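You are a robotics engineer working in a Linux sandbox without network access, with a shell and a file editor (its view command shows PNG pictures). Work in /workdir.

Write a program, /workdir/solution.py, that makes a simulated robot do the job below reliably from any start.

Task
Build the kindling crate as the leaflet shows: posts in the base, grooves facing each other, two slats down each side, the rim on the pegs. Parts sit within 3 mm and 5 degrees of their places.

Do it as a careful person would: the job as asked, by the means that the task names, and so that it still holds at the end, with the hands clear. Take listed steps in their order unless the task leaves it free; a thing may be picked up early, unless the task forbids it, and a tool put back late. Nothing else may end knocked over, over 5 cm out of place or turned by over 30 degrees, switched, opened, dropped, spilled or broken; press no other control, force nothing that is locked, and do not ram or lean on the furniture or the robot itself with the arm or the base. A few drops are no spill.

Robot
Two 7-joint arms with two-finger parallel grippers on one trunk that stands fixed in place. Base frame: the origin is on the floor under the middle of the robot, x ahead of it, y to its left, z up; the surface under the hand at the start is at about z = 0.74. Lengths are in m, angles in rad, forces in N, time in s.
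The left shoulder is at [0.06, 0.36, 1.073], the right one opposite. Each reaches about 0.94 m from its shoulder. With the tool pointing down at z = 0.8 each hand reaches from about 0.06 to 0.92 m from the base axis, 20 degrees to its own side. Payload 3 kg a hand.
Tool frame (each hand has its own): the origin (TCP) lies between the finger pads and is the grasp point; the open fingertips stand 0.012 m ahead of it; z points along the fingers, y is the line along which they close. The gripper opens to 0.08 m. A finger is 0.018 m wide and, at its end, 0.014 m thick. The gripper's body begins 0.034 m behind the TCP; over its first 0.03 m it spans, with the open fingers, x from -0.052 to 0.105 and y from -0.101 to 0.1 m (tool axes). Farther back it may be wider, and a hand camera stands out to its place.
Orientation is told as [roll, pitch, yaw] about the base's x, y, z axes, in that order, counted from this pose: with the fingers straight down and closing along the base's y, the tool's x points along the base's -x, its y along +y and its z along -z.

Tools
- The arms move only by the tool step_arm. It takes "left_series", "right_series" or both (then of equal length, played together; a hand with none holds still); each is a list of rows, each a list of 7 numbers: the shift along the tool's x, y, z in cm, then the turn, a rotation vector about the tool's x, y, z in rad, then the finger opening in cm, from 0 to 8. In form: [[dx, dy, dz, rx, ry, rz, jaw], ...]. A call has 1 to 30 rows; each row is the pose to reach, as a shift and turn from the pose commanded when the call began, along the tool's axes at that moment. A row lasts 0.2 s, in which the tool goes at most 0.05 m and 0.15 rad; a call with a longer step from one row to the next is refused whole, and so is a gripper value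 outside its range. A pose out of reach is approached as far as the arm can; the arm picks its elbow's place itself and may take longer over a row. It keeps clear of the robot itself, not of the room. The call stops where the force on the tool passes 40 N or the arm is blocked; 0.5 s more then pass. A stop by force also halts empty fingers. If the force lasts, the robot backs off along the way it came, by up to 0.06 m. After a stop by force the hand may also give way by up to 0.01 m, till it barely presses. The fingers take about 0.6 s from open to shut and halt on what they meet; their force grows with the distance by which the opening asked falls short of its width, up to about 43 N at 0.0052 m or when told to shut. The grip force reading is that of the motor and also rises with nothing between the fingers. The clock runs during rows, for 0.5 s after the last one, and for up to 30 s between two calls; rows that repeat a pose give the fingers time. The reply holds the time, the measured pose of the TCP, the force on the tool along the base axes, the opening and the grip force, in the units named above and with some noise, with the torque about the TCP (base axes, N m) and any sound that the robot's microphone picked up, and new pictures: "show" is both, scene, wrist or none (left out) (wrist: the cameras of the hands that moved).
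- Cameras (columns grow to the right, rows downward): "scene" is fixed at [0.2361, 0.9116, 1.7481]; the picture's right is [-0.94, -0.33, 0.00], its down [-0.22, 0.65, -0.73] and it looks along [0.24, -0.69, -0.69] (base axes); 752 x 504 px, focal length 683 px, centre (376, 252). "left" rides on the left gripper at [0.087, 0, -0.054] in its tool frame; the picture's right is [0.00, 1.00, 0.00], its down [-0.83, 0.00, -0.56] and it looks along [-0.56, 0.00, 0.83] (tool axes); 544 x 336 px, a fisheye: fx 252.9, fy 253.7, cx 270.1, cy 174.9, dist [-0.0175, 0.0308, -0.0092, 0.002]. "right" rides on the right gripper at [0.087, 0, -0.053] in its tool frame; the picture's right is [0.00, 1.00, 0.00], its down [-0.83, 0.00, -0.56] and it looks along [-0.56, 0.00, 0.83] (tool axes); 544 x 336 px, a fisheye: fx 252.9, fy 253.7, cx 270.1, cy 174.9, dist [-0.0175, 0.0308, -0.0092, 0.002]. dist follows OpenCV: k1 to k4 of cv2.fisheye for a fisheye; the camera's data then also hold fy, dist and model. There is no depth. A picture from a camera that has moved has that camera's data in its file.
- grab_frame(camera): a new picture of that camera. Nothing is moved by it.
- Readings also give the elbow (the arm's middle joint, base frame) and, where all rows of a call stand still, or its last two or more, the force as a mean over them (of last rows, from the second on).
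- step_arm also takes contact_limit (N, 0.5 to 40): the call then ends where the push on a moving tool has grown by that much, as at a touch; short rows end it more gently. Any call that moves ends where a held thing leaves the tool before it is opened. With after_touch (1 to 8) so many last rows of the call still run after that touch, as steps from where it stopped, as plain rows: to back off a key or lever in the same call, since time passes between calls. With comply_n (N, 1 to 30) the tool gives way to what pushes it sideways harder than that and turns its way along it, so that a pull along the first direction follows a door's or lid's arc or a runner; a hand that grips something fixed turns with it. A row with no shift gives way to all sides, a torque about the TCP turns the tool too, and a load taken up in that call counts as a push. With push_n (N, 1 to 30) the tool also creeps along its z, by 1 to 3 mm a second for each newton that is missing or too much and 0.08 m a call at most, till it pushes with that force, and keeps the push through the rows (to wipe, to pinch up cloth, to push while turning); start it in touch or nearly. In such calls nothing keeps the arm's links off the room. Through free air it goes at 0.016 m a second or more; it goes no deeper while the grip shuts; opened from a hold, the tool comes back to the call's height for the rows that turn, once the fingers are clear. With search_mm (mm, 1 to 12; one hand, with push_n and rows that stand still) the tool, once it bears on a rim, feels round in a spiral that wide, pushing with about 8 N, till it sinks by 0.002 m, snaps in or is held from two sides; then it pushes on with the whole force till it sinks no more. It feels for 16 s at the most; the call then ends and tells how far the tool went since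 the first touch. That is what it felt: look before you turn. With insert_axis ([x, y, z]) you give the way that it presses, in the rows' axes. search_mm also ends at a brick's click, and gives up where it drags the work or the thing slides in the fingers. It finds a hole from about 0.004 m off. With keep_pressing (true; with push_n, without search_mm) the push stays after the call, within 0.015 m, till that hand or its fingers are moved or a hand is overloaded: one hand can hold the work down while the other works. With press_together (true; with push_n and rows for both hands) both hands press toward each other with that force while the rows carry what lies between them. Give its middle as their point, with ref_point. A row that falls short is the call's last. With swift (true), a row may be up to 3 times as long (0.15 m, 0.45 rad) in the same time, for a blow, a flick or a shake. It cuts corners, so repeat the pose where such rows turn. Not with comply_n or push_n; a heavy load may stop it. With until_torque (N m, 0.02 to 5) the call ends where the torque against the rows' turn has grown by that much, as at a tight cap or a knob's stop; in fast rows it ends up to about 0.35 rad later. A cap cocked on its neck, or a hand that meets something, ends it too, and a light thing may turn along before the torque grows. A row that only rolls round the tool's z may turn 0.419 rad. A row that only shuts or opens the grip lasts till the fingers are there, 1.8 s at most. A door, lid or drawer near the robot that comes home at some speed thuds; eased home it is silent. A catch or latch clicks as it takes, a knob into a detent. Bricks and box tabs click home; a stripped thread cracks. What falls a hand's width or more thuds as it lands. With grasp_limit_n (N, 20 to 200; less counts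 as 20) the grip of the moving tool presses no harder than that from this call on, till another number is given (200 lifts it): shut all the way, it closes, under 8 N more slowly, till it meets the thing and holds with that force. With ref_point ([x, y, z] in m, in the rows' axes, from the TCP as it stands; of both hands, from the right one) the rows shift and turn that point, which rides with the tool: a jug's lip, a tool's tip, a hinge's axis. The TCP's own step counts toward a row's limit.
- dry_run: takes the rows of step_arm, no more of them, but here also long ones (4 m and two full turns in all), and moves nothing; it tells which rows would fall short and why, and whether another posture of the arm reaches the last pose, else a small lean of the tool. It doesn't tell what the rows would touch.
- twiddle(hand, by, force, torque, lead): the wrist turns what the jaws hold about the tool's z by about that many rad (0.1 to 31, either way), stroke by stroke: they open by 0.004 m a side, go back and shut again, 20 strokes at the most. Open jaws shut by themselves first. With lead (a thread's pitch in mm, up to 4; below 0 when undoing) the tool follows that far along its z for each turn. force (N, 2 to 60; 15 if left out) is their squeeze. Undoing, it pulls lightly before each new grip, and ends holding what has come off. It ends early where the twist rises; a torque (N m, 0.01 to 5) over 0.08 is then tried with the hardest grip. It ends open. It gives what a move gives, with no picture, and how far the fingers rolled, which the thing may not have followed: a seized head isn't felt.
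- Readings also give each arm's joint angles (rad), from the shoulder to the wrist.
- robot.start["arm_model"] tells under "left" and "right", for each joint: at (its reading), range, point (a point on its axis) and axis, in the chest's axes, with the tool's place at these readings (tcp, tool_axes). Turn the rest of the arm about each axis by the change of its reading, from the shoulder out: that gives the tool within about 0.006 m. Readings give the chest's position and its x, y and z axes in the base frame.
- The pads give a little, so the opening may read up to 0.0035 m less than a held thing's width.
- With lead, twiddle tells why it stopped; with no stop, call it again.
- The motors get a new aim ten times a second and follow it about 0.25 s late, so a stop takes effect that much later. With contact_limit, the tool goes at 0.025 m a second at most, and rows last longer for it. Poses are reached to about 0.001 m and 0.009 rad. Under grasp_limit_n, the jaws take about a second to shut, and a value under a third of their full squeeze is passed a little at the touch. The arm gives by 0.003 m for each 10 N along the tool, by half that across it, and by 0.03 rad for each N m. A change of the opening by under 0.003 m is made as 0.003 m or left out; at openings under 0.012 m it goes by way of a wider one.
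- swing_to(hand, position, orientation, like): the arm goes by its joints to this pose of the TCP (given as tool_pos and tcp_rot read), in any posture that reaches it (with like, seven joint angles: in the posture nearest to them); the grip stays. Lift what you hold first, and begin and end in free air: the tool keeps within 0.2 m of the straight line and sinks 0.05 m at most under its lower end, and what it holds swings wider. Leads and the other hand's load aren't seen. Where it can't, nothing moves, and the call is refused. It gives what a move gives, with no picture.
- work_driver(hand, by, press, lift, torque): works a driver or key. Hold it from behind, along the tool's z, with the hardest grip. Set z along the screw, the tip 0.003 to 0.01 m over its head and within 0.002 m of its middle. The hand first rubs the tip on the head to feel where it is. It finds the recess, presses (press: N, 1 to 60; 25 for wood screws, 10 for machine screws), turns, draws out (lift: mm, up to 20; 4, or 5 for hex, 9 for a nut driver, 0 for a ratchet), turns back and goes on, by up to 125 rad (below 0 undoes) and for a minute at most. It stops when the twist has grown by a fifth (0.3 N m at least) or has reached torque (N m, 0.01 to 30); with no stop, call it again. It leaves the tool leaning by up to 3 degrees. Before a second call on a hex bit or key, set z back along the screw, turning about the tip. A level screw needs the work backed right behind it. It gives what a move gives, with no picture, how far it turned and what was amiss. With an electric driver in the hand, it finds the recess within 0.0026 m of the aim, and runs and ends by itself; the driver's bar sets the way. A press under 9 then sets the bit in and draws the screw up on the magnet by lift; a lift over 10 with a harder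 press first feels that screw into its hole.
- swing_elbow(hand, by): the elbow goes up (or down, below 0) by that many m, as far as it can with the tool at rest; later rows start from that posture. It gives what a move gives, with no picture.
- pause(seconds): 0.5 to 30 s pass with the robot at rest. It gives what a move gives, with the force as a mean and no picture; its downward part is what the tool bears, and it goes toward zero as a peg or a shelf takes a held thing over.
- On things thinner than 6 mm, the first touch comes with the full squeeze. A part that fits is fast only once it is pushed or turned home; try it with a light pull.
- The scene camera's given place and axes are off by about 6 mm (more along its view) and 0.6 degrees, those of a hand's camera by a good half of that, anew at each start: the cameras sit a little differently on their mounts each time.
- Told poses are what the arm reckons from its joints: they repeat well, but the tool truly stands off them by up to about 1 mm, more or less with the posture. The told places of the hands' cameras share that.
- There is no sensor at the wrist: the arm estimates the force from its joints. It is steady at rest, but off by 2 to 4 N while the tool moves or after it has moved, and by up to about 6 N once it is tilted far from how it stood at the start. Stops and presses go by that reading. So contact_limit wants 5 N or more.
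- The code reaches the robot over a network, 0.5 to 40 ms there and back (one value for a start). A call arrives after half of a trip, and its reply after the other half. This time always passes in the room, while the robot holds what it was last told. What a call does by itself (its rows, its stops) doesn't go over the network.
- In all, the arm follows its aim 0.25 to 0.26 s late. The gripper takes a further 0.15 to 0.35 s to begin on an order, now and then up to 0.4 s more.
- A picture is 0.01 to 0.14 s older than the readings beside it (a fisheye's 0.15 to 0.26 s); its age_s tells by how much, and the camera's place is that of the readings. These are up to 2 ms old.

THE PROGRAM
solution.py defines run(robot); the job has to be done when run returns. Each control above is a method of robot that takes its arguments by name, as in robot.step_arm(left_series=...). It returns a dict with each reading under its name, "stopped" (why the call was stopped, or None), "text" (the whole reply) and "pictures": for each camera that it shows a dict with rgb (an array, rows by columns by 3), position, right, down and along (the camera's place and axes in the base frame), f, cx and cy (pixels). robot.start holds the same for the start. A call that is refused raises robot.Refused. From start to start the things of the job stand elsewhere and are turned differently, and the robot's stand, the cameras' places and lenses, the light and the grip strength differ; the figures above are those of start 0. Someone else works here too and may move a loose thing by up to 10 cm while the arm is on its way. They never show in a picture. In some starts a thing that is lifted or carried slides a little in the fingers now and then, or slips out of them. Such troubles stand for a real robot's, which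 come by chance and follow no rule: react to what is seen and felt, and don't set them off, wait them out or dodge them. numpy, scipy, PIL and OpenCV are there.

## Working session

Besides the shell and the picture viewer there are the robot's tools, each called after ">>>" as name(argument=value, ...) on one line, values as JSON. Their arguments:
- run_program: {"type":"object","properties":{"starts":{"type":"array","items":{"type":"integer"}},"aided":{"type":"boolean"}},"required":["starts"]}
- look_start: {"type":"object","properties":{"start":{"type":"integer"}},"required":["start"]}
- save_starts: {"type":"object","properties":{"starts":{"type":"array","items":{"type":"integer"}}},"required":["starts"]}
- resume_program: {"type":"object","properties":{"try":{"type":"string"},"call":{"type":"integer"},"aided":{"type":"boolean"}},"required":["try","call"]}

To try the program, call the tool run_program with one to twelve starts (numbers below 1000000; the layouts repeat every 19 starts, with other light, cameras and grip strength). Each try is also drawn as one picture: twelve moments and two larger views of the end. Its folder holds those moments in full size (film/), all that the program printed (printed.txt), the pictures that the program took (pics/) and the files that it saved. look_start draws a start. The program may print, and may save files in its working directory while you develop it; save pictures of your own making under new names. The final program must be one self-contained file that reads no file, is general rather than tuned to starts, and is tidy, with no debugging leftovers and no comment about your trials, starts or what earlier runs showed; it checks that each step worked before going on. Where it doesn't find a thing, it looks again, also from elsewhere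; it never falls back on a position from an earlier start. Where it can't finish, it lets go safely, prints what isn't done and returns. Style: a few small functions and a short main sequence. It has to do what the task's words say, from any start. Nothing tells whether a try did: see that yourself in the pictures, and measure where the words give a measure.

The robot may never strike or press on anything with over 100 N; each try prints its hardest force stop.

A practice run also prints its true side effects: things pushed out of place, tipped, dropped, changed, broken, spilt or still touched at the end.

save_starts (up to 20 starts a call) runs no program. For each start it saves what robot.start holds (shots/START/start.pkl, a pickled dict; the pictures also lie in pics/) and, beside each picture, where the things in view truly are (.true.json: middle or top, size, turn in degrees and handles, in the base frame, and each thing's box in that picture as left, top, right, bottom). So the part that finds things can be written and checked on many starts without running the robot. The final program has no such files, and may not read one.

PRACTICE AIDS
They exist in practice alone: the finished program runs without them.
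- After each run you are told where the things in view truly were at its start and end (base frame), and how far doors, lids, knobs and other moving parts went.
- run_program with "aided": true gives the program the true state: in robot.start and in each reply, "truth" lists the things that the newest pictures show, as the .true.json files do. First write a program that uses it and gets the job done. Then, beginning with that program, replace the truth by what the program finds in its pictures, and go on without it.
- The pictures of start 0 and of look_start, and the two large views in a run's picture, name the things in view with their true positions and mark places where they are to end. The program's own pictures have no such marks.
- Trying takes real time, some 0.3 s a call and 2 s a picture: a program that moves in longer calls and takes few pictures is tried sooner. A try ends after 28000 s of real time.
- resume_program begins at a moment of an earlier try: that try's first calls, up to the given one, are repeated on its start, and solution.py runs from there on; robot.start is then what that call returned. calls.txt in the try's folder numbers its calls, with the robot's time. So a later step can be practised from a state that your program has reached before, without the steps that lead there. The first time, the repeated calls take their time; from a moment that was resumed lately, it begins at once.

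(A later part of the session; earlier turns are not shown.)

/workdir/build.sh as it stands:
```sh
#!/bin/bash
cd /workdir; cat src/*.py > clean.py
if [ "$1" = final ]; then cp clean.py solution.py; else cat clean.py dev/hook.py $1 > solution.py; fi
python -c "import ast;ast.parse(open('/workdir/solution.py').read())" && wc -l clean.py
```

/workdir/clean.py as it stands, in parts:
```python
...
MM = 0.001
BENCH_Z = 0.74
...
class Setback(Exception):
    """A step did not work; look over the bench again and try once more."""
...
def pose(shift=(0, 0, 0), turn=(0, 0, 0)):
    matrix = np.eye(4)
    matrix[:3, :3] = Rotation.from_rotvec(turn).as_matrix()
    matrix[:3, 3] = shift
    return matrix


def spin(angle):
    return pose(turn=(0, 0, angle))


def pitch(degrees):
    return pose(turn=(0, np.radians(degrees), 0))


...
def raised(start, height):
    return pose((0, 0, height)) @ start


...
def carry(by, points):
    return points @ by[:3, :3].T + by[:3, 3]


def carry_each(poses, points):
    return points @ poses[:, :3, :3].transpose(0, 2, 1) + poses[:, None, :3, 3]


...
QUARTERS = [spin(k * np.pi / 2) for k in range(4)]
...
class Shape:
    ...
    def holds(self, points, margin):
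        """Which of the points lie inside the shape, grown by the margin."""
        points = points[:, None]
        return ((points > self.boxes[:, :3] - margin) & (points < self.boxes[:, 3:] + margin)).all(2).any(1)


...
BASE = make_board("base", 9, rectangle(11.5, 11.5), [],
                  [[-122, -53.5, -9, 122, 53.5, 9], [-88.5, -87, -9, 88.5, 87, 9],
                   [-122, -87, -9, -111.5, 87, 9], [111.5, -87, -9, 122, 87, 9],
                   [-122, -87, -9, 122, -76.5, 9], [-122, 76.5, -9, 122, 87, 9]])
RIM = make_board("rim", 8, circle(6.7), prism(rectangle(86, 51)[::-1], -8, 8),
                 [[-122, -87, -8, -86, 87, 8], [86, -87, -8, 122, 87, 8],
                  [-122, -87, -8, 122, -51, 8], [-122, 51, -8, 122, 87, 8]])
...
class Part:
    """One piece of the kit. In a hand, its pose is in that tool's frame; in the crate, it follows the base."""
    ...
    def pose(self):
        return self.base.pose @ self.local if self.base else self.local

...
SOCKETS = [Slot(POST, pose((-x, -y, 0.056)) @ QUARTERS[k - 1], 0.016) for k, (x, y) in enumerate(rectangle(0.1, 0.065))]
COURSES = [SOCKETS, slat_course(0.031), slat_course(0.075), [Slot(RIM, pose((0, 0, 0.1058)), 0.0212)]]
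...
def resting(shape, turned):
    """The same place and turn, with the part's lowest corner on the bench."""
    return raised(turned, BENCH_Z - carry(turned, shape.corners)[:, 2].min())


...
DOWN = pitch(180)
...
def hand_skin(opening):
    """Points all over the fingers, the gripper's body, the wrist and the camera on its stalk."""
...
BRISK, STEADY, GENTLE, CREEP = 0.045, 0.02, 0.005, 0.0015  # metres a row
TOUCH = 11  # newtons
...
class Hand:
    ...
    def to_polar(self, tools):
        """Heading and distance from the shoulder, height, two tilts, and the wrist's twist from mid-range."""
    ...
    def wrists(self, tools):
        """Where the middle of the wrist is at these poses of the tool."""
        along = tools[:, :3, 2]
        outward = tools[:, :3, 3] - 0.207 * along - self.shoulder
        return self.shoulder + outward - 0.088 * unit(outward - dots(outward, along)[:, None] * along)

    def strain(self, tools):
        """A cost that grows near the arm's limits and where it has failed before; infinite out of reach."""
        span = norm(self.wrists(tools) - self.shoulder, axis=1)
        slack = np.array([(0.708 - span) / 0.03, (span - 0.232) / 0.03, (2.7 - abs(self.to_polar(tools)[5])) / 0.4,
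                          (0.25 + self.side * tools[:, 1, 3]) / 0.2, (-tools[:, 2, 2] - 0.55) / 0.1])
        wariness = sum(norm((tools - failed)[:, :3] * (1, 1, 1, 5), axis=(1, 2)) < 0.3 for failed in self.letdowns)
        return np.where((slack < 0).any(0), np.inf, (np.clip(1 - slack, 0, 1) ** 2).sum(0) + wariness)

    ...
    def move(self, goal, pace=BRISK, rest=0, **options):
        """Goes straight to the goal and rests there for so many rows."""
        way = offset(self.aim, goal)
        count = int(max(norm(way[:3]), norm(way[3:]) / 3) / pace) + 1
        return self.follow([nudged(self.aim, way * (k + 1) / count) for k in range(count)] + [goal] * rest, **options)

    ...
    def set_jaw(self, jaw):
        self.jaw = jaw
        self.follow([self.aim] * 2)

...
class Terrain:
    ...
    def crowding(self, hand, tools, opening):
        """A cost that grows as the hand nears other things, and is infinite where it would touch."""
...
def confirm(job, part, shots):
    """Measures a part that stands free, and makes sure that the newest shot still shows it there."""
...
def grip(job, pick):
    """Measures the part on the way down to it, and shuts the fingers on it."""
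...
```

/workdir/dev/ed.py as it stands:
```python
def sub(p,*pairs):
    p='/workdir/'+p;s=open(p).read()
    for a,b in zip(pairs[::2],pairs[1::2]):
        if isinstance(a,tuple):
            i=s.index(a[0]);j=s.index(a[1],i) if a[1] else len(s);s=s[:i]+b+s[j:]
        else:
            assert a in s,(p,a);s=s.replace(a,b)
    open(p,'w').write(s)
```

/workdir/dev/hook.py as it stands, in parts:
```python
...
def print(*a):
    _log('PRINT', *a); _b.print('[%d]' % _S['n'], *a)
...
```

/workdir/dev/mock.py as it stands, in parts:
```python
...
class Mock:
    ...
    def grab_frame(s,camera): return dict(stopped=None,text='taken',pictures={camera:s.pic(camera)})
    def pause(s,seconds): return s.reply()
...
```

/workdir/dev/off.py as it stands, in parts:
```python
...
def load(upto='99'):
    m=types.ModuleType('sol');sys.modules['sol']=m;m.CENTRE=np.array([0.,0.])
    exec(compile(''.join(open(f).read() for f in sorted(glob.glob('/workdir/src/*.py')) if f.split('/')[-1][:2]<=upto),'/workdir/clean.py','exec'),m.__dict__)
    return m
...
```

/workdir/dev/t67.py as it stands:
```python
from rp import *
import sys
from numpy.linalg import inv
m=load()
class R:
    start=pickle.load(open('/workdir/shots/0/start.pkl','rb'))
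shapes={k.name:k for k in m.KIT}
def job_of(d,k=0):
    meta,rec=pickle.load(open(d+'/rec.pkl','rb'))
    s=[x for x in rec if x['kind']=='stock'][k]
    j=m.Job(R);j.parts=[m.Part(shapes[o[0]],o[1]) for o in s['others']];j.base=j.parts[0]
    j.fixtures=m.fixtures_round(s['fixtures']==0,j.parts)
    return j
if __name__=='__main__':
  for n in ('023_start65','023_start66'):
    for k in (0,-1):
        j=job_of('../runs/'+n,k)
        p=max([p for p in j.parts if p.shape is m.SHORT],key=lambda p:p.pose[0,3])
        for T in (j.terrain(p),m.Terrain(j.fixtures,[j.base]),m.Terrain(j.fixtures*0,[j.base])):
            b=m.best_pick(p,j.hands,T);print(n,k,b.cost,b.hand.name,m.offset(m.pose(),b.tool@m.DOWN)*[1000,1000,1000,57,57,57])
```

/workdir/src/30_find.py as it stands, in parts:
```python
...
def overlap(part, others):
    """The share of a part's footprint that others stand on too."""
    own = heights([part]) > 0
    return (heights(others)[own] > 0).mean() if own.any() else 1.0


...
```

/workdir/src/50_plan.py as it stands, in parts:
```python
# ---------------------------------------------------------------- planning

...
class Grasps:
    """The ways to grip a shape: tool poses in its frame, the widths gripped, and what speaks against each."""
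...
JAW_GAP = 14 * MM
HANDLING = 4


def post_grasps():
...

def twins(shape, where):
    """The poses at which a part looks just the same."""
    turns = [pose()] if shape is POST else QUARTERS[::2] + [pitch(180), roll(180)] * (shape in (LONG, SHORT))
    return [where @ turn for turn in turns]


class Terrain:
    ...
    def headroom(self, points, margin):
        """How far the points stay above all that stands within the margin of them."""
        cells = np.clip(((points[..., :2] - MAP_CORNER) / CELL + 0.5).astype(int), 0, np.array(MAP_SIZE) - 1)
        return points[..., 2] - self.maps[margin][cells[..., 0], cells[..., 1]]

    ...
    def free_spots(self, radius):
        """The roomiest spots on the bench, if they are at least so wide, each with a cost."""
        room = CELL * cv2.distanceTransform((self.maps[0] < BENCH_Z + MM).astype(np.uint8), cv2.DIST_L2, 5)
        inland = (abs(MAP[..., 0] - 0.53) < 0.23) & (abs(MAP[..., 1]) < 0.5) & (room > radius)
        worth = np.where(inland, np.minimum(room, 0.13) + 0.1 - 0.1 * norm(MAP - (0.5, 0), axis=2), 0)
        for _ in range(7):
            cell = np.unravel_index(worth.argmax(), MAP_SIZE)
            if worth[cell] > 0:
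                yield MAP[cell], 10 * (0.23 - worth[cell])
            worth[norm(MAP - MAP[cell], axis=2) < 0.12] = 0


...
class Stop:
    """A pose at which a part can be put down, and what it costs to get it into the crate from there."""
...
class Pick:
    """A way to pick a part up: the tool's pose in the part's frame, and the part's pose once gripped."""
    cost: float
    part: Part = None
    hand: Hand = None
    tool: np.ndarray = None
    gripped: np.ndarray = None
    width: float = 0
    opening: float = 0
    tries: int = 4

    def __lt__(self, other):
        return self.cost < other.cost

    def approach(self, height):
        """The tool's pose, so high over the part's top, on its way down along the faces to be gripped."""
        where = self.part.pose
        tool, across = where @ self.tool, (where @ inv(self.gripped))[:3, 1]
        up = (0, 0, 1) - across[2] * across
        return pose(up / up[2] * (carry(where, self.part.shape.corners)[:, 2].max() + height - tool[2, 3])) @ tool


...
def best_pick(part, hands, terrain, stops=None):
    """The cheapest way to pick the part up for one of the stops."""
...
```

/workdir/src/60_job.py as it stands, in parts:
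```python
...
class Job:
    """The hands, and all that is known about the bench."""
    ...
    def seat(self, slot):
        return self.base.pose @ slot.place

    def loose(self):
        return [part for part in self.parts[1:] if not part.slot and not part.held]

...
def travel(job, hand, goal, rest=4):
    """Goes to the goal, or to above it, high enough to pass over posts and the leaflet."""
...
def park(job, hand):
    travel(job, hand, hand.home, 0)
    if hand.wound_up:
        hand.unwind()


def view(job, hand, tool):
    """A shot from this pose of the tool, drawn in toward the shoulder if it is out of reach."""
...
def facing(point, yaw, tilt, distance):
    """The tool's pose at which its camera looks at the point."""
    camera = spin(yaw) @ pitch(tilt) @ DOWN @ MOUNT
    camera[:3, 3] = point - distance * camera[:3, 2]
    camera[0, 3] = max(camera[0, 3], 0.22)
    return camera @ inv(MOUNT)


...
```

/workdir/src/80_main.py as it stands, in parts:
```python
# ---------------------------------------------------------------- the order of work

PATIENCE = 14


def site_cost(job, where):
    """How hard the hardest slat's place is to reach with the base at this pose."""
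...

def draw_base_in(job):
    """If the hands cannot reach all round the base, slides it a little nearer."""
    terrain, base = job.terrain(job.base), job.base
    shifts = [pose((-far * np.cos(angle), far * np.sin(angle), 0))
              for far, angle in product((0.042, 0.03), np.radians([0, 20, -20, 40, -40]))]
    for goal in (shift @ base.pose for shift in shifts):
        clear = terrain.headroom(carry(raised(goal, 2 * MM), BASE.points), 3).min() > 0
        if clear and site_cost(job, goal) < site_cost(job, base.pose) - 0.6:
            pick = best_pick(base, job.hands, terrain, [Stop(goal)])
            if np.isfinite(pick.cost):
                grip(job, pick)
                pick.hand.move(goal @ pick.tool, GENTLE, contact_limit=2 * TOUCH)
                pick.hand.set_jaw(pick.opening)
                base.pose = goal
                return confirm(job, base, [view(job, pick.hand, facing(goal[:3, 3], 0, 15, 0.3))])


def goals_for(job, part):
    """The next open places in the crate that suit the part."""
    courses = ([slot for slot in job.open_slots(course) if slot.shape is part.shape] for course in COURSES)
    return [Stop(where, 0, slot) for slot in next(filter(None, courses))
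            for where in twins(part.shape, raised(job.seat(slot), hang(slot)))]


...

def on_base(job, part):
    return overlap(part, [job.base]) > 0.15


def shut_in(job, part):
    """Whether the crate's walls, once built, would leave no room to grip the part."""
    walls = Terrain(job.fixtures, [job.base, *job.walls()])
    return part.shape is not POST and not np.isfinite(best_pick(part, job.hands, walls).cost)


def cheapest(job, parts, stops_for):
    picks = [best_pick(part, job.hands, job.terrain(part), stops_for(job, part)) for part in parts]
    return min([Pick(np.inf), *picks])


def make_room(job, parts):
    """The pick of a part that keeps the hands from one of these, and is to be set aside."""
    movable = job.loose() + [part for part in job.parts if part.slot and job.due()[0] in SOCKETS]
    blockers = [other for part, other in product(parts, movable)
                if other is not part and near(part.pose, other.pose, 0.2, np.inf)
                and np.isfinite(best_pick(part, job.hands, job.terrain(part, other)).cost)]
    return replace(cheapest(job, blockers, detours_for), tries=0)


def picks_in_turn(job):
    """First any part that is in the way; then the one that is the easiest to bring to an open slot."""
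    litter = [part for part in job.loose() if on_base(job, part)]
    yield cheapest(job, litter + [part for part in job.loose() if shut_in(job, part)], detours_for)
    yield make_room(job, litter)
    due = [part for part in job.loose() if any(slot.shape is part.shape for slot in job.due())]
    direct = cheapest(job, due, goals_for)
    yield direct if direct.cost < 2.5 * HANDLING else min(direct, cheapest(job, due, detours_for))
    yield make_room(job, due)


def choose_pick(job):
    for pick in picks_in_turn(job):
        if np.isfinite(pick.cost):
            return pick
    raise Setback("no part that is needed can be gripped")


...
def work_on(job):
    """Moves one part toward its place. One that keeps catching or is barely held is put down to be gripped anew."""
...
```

```bash
cd /workdir; cat > dev/e7.py <<'E'


def touch(yaw, tilt):
    tool = spin(np.radians(yaw)) @ pitch(tilt) @ DOWN
    tips = carry(tool, hand_skin(0))
    return pose(-tips[tips[:, 2] < tips[:, 2].min() + 1e-4].mean(0)) @ tool
def _run(robot):
    robot.start = dict(robot.start, **robot.pause(seconds=.5)); robot.start['pictures'] = {h: robot.r.grab_frame(camera=h)['pictures'][h] for h in ('left', 'right')}
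    job = _S['job'] = Job(robot)
    def T(p):
        o = robot.r.grab_frame(camera='scene')['truth']; t = min(o, key=lambda t: norm(np.array(t['centre'][:2]) - p[:2])); return t['name'], t['centre'], t['yaw'], t['tilt']
    for h, p, yaw, tilt, d in ((1, (0.781, -0.022, 0.752), 180, 45, (-0.04, 0, 0)), (1, (0.741, -0.022, 0.752), 0, 0, (-0.03, 0.02, 0)), (0, (0.792, 0.074, 0.776), 180, 45, (-0.03, 0.03, 0)), (1, (0.7467, -0.1427, 0.778), 180, 30, (-0.03, -0.03, 0))):
        hand = job.hands[h]; hand.jaw = 0
        tool = pose(p) @ touch(yaw, tilt)
        print('before', T(p))
        travel(job, hand, tool, 0)
        hand.move(raised(tool, 0.012), STEADY, rest=3)
        print(hand.move(raised(tool, -0.0025), CREEP, rest=2, contact_limit=TOUCH), hand.tool[2, 3] - tool[2, 3], _S['last'][hand.name + '_ft_force'])
        print(hand.move(pose(d) @ hand.aim, GENTLE, contact_limit=2 * TOUCH), hand.tool[2, 3] - tool[2, 3], _S['last'][hand.name + '_ft_force'])
        hand.move(raised(hand.aim, 0.03), 0.01)
        park(job, hand)
        print('after', T(np.add(p, d) / 2 + np.array(p) / 2))
E
./build.sh dev/e7.py
```

```text
1631 clean.py
```

>>> resume_program(try="023_start66", call=160, aided=true)

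```text
start 66: the program ran to its end; ended at 475 s after 46 calls; force stops 0; side effects: none; picture: runs/024_start66/film.png
truly, at the start (base frame, m): crate base middle [0.561, 0.122, 0.749], turned -93.0 degrees; grooved post middle [0.497, 0.479, 0.803], turned -96.0 degrees; grooved post middle [0.784, 0.181, 0.803], turned 65.0 degrees; grooved post middle [0.526, 0.365, 0.803], turned -82.0 degrees; grooved post middle [0.742, 0.113, 0.803], turned -89.0 degrees; long slat middle [0.476, -0.21, 0.762], turned -88.0 degrees; long slat middle [0.529, -0.231, 0.762], turned -99.0 degrees; long slat middle [0.308, -0.031, 0.762], turned 73.0 degrees; long slat middle [0.657, -0.145, 0.762], turned -111.0 degrees; short slat middle [0.747, -0.141, 0.762], turned -103.0 degrees; short slat middle [0.636, -0.435, 0.762], turned -28.0 degrees; short slat middle [0.802, 0.009, 0.762], turned 96.0 degrees; short slat middle [0.584, -0.197, 0.762], turned 94.0 degrees; crate rim middle [0.731, 0.468, 0.748], turned -65.0 degrees
truly, at the end (base frame, m): crate base middle [0.56, 0.122, 0.749], turned -93.0 degrees; grooved post middle [0.497, 0.479, 0.803], turned -96.0 degrees; grooved post middle [0.784, 0.182, 0.803], turned 58.0 degrees; grooved post middle [0.489, 0.026, 0.805], turned -3.0 degrees; grooved post middle [0.763, 0.103, 0.758], turned -142.0 degrees; long slat middle [0.476, -0.21, 0.762], turned -88.0 degrees; long slat middle [0.529, -0.231, 0.762], turned -99.0 degrees; long slat middle [0.308, -0.031, 0.762], turned 73.0 degrees; long slat middle [0.657, -0.145, 0.762], turned -111.0 degrees; short slat middle [0.717, -0.17, 0.762], turned -103.0 degrees; short slat middle [0.636, -0.435, 0.762], turned -28.0 degrees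; short slat middle [0.712, 0.0, 0.746], turned 98.0 degrees; short slat middle [0.584, -0.197, 0.762], turned 94.0 degrees; crate rim middle [0.731, 0.468, 0.748], turned -65.0 degrees
[1] before ('short slat', [0.781, -0.021, 0.746], 98.0, 90)
[8] True -0.0002492424049175268 [-2.9, -1.8, 10.9]
[9] True -0.0001492424049174268 [2.8, -0.6, 9.1]
[12] after ('short slat', [0.742, -0.021, 0.746], 98.0, 90)
[12] before ('short slat', [0.742, -0.021, 0.746], 98.0, 90)
[16] True 0.0 [-2.7, -1.7, 9.2]
[17] True -9.999999999998899e-05 [-0.4, -1.4, 8.3]
[20] after ('short slat', [0.712, 0.0, 0.746], 98.0, 90)
[20] before ('grooved post', [0.793, 0.074, 0.758], -142.0, 90)
[24] False 0.00015075759508254016 [-3.2, 1.3, 3.9]
[25] False 0.00015075759508254016 [2.5, -2.7, 3.6]
[28] after ('grooved post', [0.763, 0.103, 0.758], -142.0, 90)
[28] before ('short slat', [0.747, -0.141, 0.762], -103.0, 0)
[32] False 0.0009076951545866629 [0.3, -3.2, 9.7]
[33] False 0.0009076951545866629 [1.5, 1.6, 9.8]
[36] after ('short slat', [0.717, -0.17, 0.762], -103.0, 0)
calls 36 pics 0 real 91 cpu 0 seated 0
```

```bash
cd /workdir/dev; export OMP_NUM_THREADS=1; python - <<'E'
from ed import sub
sub('src/50_plan.py','''def twins(shape''','''def touches():
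    """Poses with the shut fingertips just over a point."""
    tools = np.array([raised(spin(k * np.pi / 6) @ pitch(tilt), 3 * MM) @ pose((-0.009 * (tilt > 0), 0, 0.012)) @ DOWN
                      for k, tilt in product(range(12), (0, 25, 45))])
    return Grasps(tools, *np.zeros((2, len(tools))))


def twins(shape''')
sub('src/80_main.py',('# ------','def goals_for'),'''# ---------------------------------------------------------------- the order of work

PATIENCE = 14


''','''            draw_base_in(job)
''','''            draw_base_in(job)
        for part in job.loose():
            if part.shape is not RIM and part.pose[2, 3] < BENCH_Z + 0.025 and not on_base(job, part):
                rake_in(job, part)
''')
open('/workdir/src/75_slide.py','w').write('''# ---------------------------------------------------------------- sliding parts into reach

def slide(job, pick, shift):
    """Slides the part over the bench, in the fingers or under their shut tips."""
    hand, part = pick.hand, pick.part
    grip(job, pick)
    if not pick.width:
        hand.move(raised(hand.aim, -5.5 * MM), CREEP)
    hand.move(shift @ hand.aim, 0.007, contact_limit=2 * TOUCH)
    hand.set_jaw(pick.opening)
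    part.pose = shift @ part.pose
    confirm(job, part, [view(job, hand, facing(part.pose[:3, 3], 0, 15, 0.3))])


def site_cost(job, where):
    """How hard the hardest slat's place is to reach with the base at this pose."""
    tools = [np.array(twins(RIM, raised(where @ slot.place, 0.02))) @ DOWN for slot in COURSES[1]]
    return max(min(hand.strain(both).min() for hand in job.hands) for both in tools)


def draw_base_in(job):
    """If the hands cannot reach all round the base, slides it a little nearer."""
    terrain, base = job.terrain(job.base), job.base
    for far, angle in product((0.042, 0.03), np.radians([0, 20, -20, 40, -40])):
        shift = pose(-far * spin(angle)[0, :3])
        goal = shift @ base.pose
        clear = terrain.headroom(carry(raised(goal, 2 * MM), BASE.points), 3).min() > 0
        if clear and site_cost(job, goal) < site_cost(job, base.pose) - 0.6:
            pick = best_pick(base, job.hands, terrain, [Stop(goal)])
            if np.isfinite(pick.cost):
                return slide(job, pick, shift)


def rakings(job, part):
    """The shifts by which shut fingertips on the part's top can draw it, each with the pick."""
    terrain, points = job.terrain(part), carry(raised(part.pose, 3 * MM), part.shape.points)
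    upright = part.pose[:3, 3] + np.linspace((0, 0, 0), (0, 0, 0.04), 100)
    top = pose(upright[part.shape.holds(carry(inv(part.pose), upright), 7 * MM)][-1] - (0, 0, 7 * MM))
    for far, k in product((0.04, 0.08, 0.13), range(12)):
        way = np.array([pose(length * spin(k * np.pi / 6)[0, :3]) for length in np.linspace(0, far, 7)])
        if terrain.headroom(carry_each(way[1:], points), 0).min() > 0:
            for hand in job.hands:
                costs = np.max([terrain.costs(hand, touches(), shift @ top) for shift in way], axis=0)
                tool = inv(part.pose) @ top @ touches().tools[costs.argmin()]
                if np.isfinite(costs.min()):
                    yield way[-1], Pick(costs.min(), part, hand, tool, inv(tool))


def rake_in(job, part):
    """If a low part lies too far off, or too near the leaflet or the crate for a good grip, draws it clear."""
    terrain = job.terrain(*job.loose())

    def awkwardness(shift):
        moved = Part(part.shape, shift @ part.pose)
        return min(best_pick(moved, job.hands, terrain).cost, 20 + 100 * norm(moved.pose[:2, 3] - (0.5, 0)))

    if (now := awkwardness(pose())) > 3 * HANDLING:
        options = [(awkwardness(shift) + pick.cost, pick, shift) for shift, pick in rakings(job, part)]
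        cost, pick, shift = min(options, key=lambda option: option[0], default=(np.inf, None, None))
        if cost < now - 1:
            slide(job, pick, shift)


''')
sub('src/50_plan.py','def touches','@cache\ndef touches')
E
cat > t68.py <<'E'
from t67 import *
import time
def fake(job,pick,shift):
    print('   rake',pick.hand.name,'%.1f'%pick.cost,shift[:2,3].round(3),end='');pick.part.pose=shift@pick.part.pose
m.slide=fake
if __name__=='__main__':
  for n,k in (('023_start65',0),('023_start65',-1),('023_start66',1),('023_start66',-1)):
    j=job_of('../runs/'+n,k)
    meta,rec=pickle.load(open('../runs/'+n+'/rec.pkl','rb'))
    for p,o in zip(j.parts,[x for x in rec if x['kind']=='stock'][k]['others']): p.slot=o[4] or None
    p=max([p for p in j.parts if p.shape is m.SHORT],key=lambda p:p.pose[0,3])
    if k==0: m.draw_base_in(j)
    for _ in range(3):
        t=time.time();m.rake_in(j,p);print(n,k,m.best_pick(p,j.hands,j.terrain(p)).cost,'%.1fs'%(time.time()-t))
E
python t68.py
```

```text
   rake left 4.0 [-0.04 -0.  ]023_start65 0 inf 0.3s
023_start65 0 inf 0.3s
023_start65 0 inf 0.3s
023_start65 -1 inf 0.3s
023_start65 -1 inf 0.3s
023_start65 -1 inf 0.3s
   rake right 0.2 [-0.04 -0.  ]023_start66 1 4.2 0.3s
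023_start66 1 4.2 0.0s
023_start66 1 4.2 0.0s
   rake right 0.8 [-0.07 -0.11]023_start66 -1 4.0 0.7s
023_start66 -1 4.0 0.1s
023_start66 -1 4.0 0.1s
```

```bash
cd /workdir/dev; export OMP_NUM_THREADS=1; cat > t69.py <<'E'
from t68 import *
j=job_of('../runs/023_start65',0);p=max([p for p in j.parts if p.shape is m.SHORT],key=lambda p:p.pose[0,3]);m.draw_base_in(j)
T=j.terrain(*j.loose());print(m.best_pick(p,j.hands,T).cost)
for s,k in m.rakings(j,p):
    q=m.Part(p.shape,s@p.pose)
    print(s[:2,3],k.hand.name,'%.1f %.1f %.1f'%(k.cost,m.best_pick(q,j.hands,T).cost,m.best_pick(q,j.hands,j.terrain(p)).cost))
E
python t69.py
```

```text
   rake left 4.0 [-0.04 -0.  ]inf
```

```bash
cd /workdir/dev; export OMP_NUM_THREADS=1; cat >> t69.py <<'E'
top=m.pose(p.pose[:3,3]+(0,0,.016));h=j.hands[0];tools=top@m.touches().tools
print(p.pose,h.shoulder)
print(np.c_[h.strain(tools),h.strain(m.raised(tools,.14)),np.linalg.norm(h.wrists(tools)-h.shoulder,axis=1),h.to_polar(tools)[5],j.terrain(p).crowding(h,tools,0)][9:27])
print(j.terrain(p).headroom(m.carry(m.pose((-.01,0,.003))@p.pose,p.shape.points),0).min())
E
python t69.py
```

```text
   rake left 4.0 [-0.04 -0.  ]inf
[[ 0.15 -0.99 -0.    0.91]
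 [ 0.99  0.15 -0.    0.14]
 [ 0.   -0.    1.    0.76]
 [ 0.    0.    0.    1.  ]] [0.06 0.36 1.07]
[[  inf   inf  0.8   2.6    inf]
 [  inf   inf  0.78  2.61   inf]
 [  inf   inf  0.78  2.6    inf]
 [  inf   inf  0.8   3.13  2.9 ]
 [  inf   inf  0.75  3.13  0.9 ]
 [  inf   inf  0.72  3.13  2.2 ]
 [  inf   inf  0.8  -2.63  0.2 ]
 [  inf   inf  0.73 -2.63  0.  ]
 [ 1.15  0.69  0.7  -2.63   inf]
 [  inf   inf  0.8  -2.11  0.9 ]
 [  inf   inf  0.73 -2.11  0.  ]
 [ 0.45  0.    0.7  -2.11   inf]
 [  inf   inf  0.8  -1.58  0.9 ]
 [  inf   inf  0.75 -1.59  0.  ]
 [  inf  0.65  0.72 -1.58  2.  ]
 [  inf   inf  0.8  -1.06  0.9 ]
 [  inf   inf  0.78 -1.06  0.2 ]
 [  inf   inf  0.78 -1.06  0.2 ]]
0.0025851148567272997
```

```bash
cd /workdir/dev; export OMP_NUM_THREADS=1; python - <<'E'
from ed import sub
sub('src/50_plan.py','''    """A way to pick a part up: the tool's pose in the part's frame, and the part's pose once gripped."""''',
'''    """A way to pick a part up, or slide it by a shift: the tool's pose in its frame, and its pose once gripped."""''',
'''    tries: int = 4
''','''    tries: int = 4
    shift: np.ndarray = None
''','(0, 25, 45))])','(0, 20, 35, 45, 53))])')
sub('src/80_main.py','''        for part in job.loose():
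            if part.shape is not RIM and part.pose[2, 3] < BENCH_Z + 0.025 and not on_base(job, part):
                rake_in(job, part)
        pick_up(job, choose_pick(job))
''','''        pick = choose_pick(job)
        if pick.shift is not None:
            return slide(job, pick)
        pick_up(job, pick)
''',('def on_base','def shut_in'),'',
('def make_room','def choose_pick'),'''def blockers(job, part):
    """The few parts that have to make way before this one can be gripped or drawn clear."""
    def frees_it(away):
        terrain = job.terrain(part, *away)
        return np.isfinite(min(best_pick(part, job.hands, terrain), best_rake(job, part, terrain)).cost)

    movable = [other for other in job.parts if other.slot and job.due()[0] in SOCKETS] + job.loose()
    away = set(movable) if frees_it(movable) else set()
    for other in movable:
        if away and frees_it(away - {other}):
            away.remove(other)
    return away


def make_room(job, parts):
    """The pick of a part that keeps the hands from one of these, and is to be set aside."""
    return replace(cheapest(job, [other for part in parts for other in blockers(job, part)], detours_for), tries=0)


def picks_in_turn(job):
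    """First any part that is hard to grip or in the way; then the one that is the easiest to bring to an open slot."""
    yield min([Pick(np.inf)] + [best_rake(job, part, job.terrain(part)) for part in job.loose()])
    urgent = [part for part in job.loose() if on_base(job, part) or shut_in(job, part)]
    yield cheapest(job, urgent, detours_for)
    yield make_room(job, urgent)
    due = [part for part in job.loose() if any(slot.shape is part.shape for slot in job.due())]
    direct = cheapest(job, due, goals_for)
    yield direct if direct.cost < 2.5 * HANDLING else min(direct, cheapest(job, due, detours_for))
    yield make_room(job, due)


''')
sub('src/75_slide.py','def slide(job, pick, shift):','def slide(job, pick):','hand.move(shift @','hand.move(pick.shift @','part.pose = shift @ part.pose\n    confirm','part.pose = pick.shift @ part.pose\n    confirm',
'return slide(job, pick, shift)','return slide(job, replace(pick, shift=shift))',
('def rakings',None),'''def on_base(job, part):
    return overlap(part, [job.base]) > 0.15


def rakings(part, hands, terrain):
    """The ways in which shut fingertips on the part's top can draw it along."""
    points = carry(raised(part.pose, 3 * MM), part.shape.points)
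    upright = part.pose[:3, 3] + np.linspace((0, 0, 0), (0, 0, 0.04), 100)
    top = pose(upright[part.shape.holds(carry(inv(part.pose), upright), 7 * MM)][-1] - (0, 0, 7 * MM))
    for hand, far, k in product(hands, (0.04, 0.08, 0.13), range(12)):
        way = np.array([pose(length * spin(k * np.pi / 6)[0, :3]) for length in np.linspace(0, far, 7)])
        if terrain.headroom(carry_each(way[1:], points), 0).min() > 0:
            costs = np.max([terrain.costs(hand, touches(), shift @ top) for shift in way], axis=0)
            tool = inv(part.pose) @ top @ touches().tools[costs.argmin()]
            if np.isfinite(costs.min()):
                yield Pick(costs.min(), part, hand, tool, inv(tool), shift=way[-1])


def best_rake(job, part, terrain):
    """How to draw a low part clear, if it lies too far off or too near the leaflet or the crate for a good grip."""
    lasting = job.terrain(*job.loose())

    def awkwardness(where):
        return min(best_pick(Part(part.shape, where), job.hands, lasting).cost, 20 + 200 * norm(where[:2, 3] - MIDDLE))

    now = awkwardness(part.pose)
    if now < 3 * HANDLING or part.shape is RIM or part.pose[2, 3] > BENCH_Z + 0.025 or on_base(job, part):
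        return Pick(np.inf)
    picks = [replace(pick, cost=pick.cost + awkwardness(pick.shift @ part.pose))
             for pick in rakings(part, job.hands, terrain)]
    return min([Pick(np.inf)] + [pick for pick in picks if pick.cost < now - 1])


''')
sub('src/50_plan.py','MAP - (0.5, 0)','MAP - MIDDLE','HANDLING = 4\n','HANDLING = 4\nMIDDLE = (0.5, 0)  # where both hands reach well\n')
E
cat > t70.py <<'E'
"""Planner-only rollout."""
from t67 import *
import time
log=[]
def slide(job,pick): log.append('slide:%s%s'%(pick.part.shape.name,pick.shift[:2,3]));pick.part.pose=pick.shift@pick.part.pose
def pick_up(job,k):
    h,p=k.hand,k.part;h.load=p;h.opening=h.load_width=k.width;h.tries_left=k.tries;p.base=p.slot=None;p.held=True;p.pose=k.gripped;log.append('%s%.0f'%(p.shape.name[0],k.cost))
def insert(job,h,s):
    job.parts.remove(h.load);h.load=None;job.parts.append(m.Part(s.slot.shape,job.seat(s.slot),m.IN_CRATE,job.base,s.slot))
def set_down(job,h,s):
    p=h.load;h.load=None;p.held=False;p.pose=s.pose;log.append('v')
m.slide,m.pick_up,m.insert,m.set_down=slide,pick_up,insert,set_down
def roll(j):
    log.clear()
    try:
        while j.due():
            s=j.due()
            for _ in range(14):
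                m.work_on(j)
                if j.due()!=s: break
            else: raise m.Setback('patience')
        return 'ok '+' '.join(log)
    except m.Setback as e: return 'FAIL %s '%e+' '.join(log)
LAY={}
for d in sorted(glob.glob('../runs/0[12]*_start*')):
    if int(d[8:11])>=17 and int(d[8:11]) not in(22,24) and os.path.exists(d+'/rec.pkl'): LAY[int(d.split('start')[1])%19]=d
if __name__=='__main__':
    print(sorted(LAY))
    for d in ['../runs/021_start27']+list(LAY.values()):
        t=time.time()
        try: j=job_of(d)
        except KeyError: continue
        print(d[8:],roll(j),'%.0fs'%(time.time()-t),flush=True)
E
timeout 570 python t70.py
```

```text
[0, 1, 2, 3, 4, 5, 6, 7, 8, 9, 10, 11, 13, 14, 16, 17]
021_start27 ok slide:base[-0.04 -0.  ] s21 v p4 p4 p4 p5 l5 s5 s5 l6 l4 s4 l6 s9 v s4 r4 58s
023_start59 ok p4 p4 p4 p4 l5 l5 s5 s7 l4 s4 l5 s7 r4 33s
023_start61 ok p4 p4 p4 p5 l5 s5 l6 s7 l4 s5 l5 s10 v s5 r4 43s
023_start62 ok p4 p4 p4 p5 l5 l5 s5 s6 s4 l5 l4 s5 r4 40s
023_start64 ok slide:base[-0.04 -0.  ] p4 p4 p4 p5 l5 l5 s5 s10 v s5 l4 s4 l5 s7 r4 63s
023_start65 ok slide:base[-0.04 -0.  ] p8 v p9 v slide:short slat[-0.04  0.07] p4 p4 p4 p5 l5 s5 l6 s10 v s5 l4 s5 l5 s9 r4 117s
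023_start66 ok p4 p4 p4 p4 l5 s5 l5 s7 s4 l5 l5 s11 r4 40s
023_start67 ok s9 v p4 p4 p4 p4 l5 s5 l6 s6 s4 l5 s5 l7 r4 59s
023_start68 ok p4 p4 p4 p5 l5 l5 s5 s6 l4 l5 s7 s9 r4 29s
020_start32 ok p4 p4 p4 p4 l5 l5 s5 s6 l4 s4 l6 s8 r4 35s
020_start33 ok p4 p4 p4 p5 l5 l5 s5 s5 s4 s5 l6 l4 r4 37s
```

```bash
cd /workdir/dev; export OMP_NUM_THREADS=1; cat > t71.py <<'E'
"""Planner-only rollouts with fallen and moved parts."""
from t70 import *
def put(j,p,turn,rng,rad,yaw):
    T=j.terrain(p)
    for k in range(3000):
        xy=p.pose[:2,3]+rng.uniform(-1,1,2)*rad*(1+k/500);w=m.pose(turn=(0,0,rng.uniform(-yaw,yaw)))@p.pose@turn;w[:2,3]=xy;w=m.resting(p.shape,w)
        P=m.carry(w,p.shape.points);P[:,2]=.741
        if T.headroom(P,0).min()>0: p.pose=w;return
def case(seed):
    rng=np.random.default_rng(seed);L=[d for d in LAY.values() if int(d[8:11])>=20];d=L[rng.integers(len(L))];j=job_of(d)
    posts=[p for p in j.parts if p.shape is m.POST];sl=[p for p in j.parts if p.shape in(m.LONG,m.SHORT)]
    a=posts[rng.integers(4)];put(j,a,m.pitch(90)@m.QUARTERS[rng.integers(4)],rng,.08,3.2)
    b=sorted(sl,key=lambda p:-p.pose[0,3])[rng.integers(3)];put(j,b,m.roll(90),rng,.035,.3)
    sl.remove(b);c=sl[rng.integers(7)];put(j,c,m.roll(90*rng.integers(2)),rng,.07,.3)
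    return d,j
if __name__=='__main__':
  for seed in range(int(sys.argv[1]),int(sys.argv[2])):
    t=time.time();d,j=case(seed)
    r=roll(j);print(seed,d[8:],r,'%.0fs'%(time.time()-t),[(p.shape.name,p.pose[:3,3].round(3).tolist()) for p in j.loose()][:3] if r[0]=='F' else '',flush=True)
E
(timeout 2400 python t71.py 0 40 > mc0.txt 2>&1 &) ; cd ..; ./build.sh
```

```text
1694 clean.py
```

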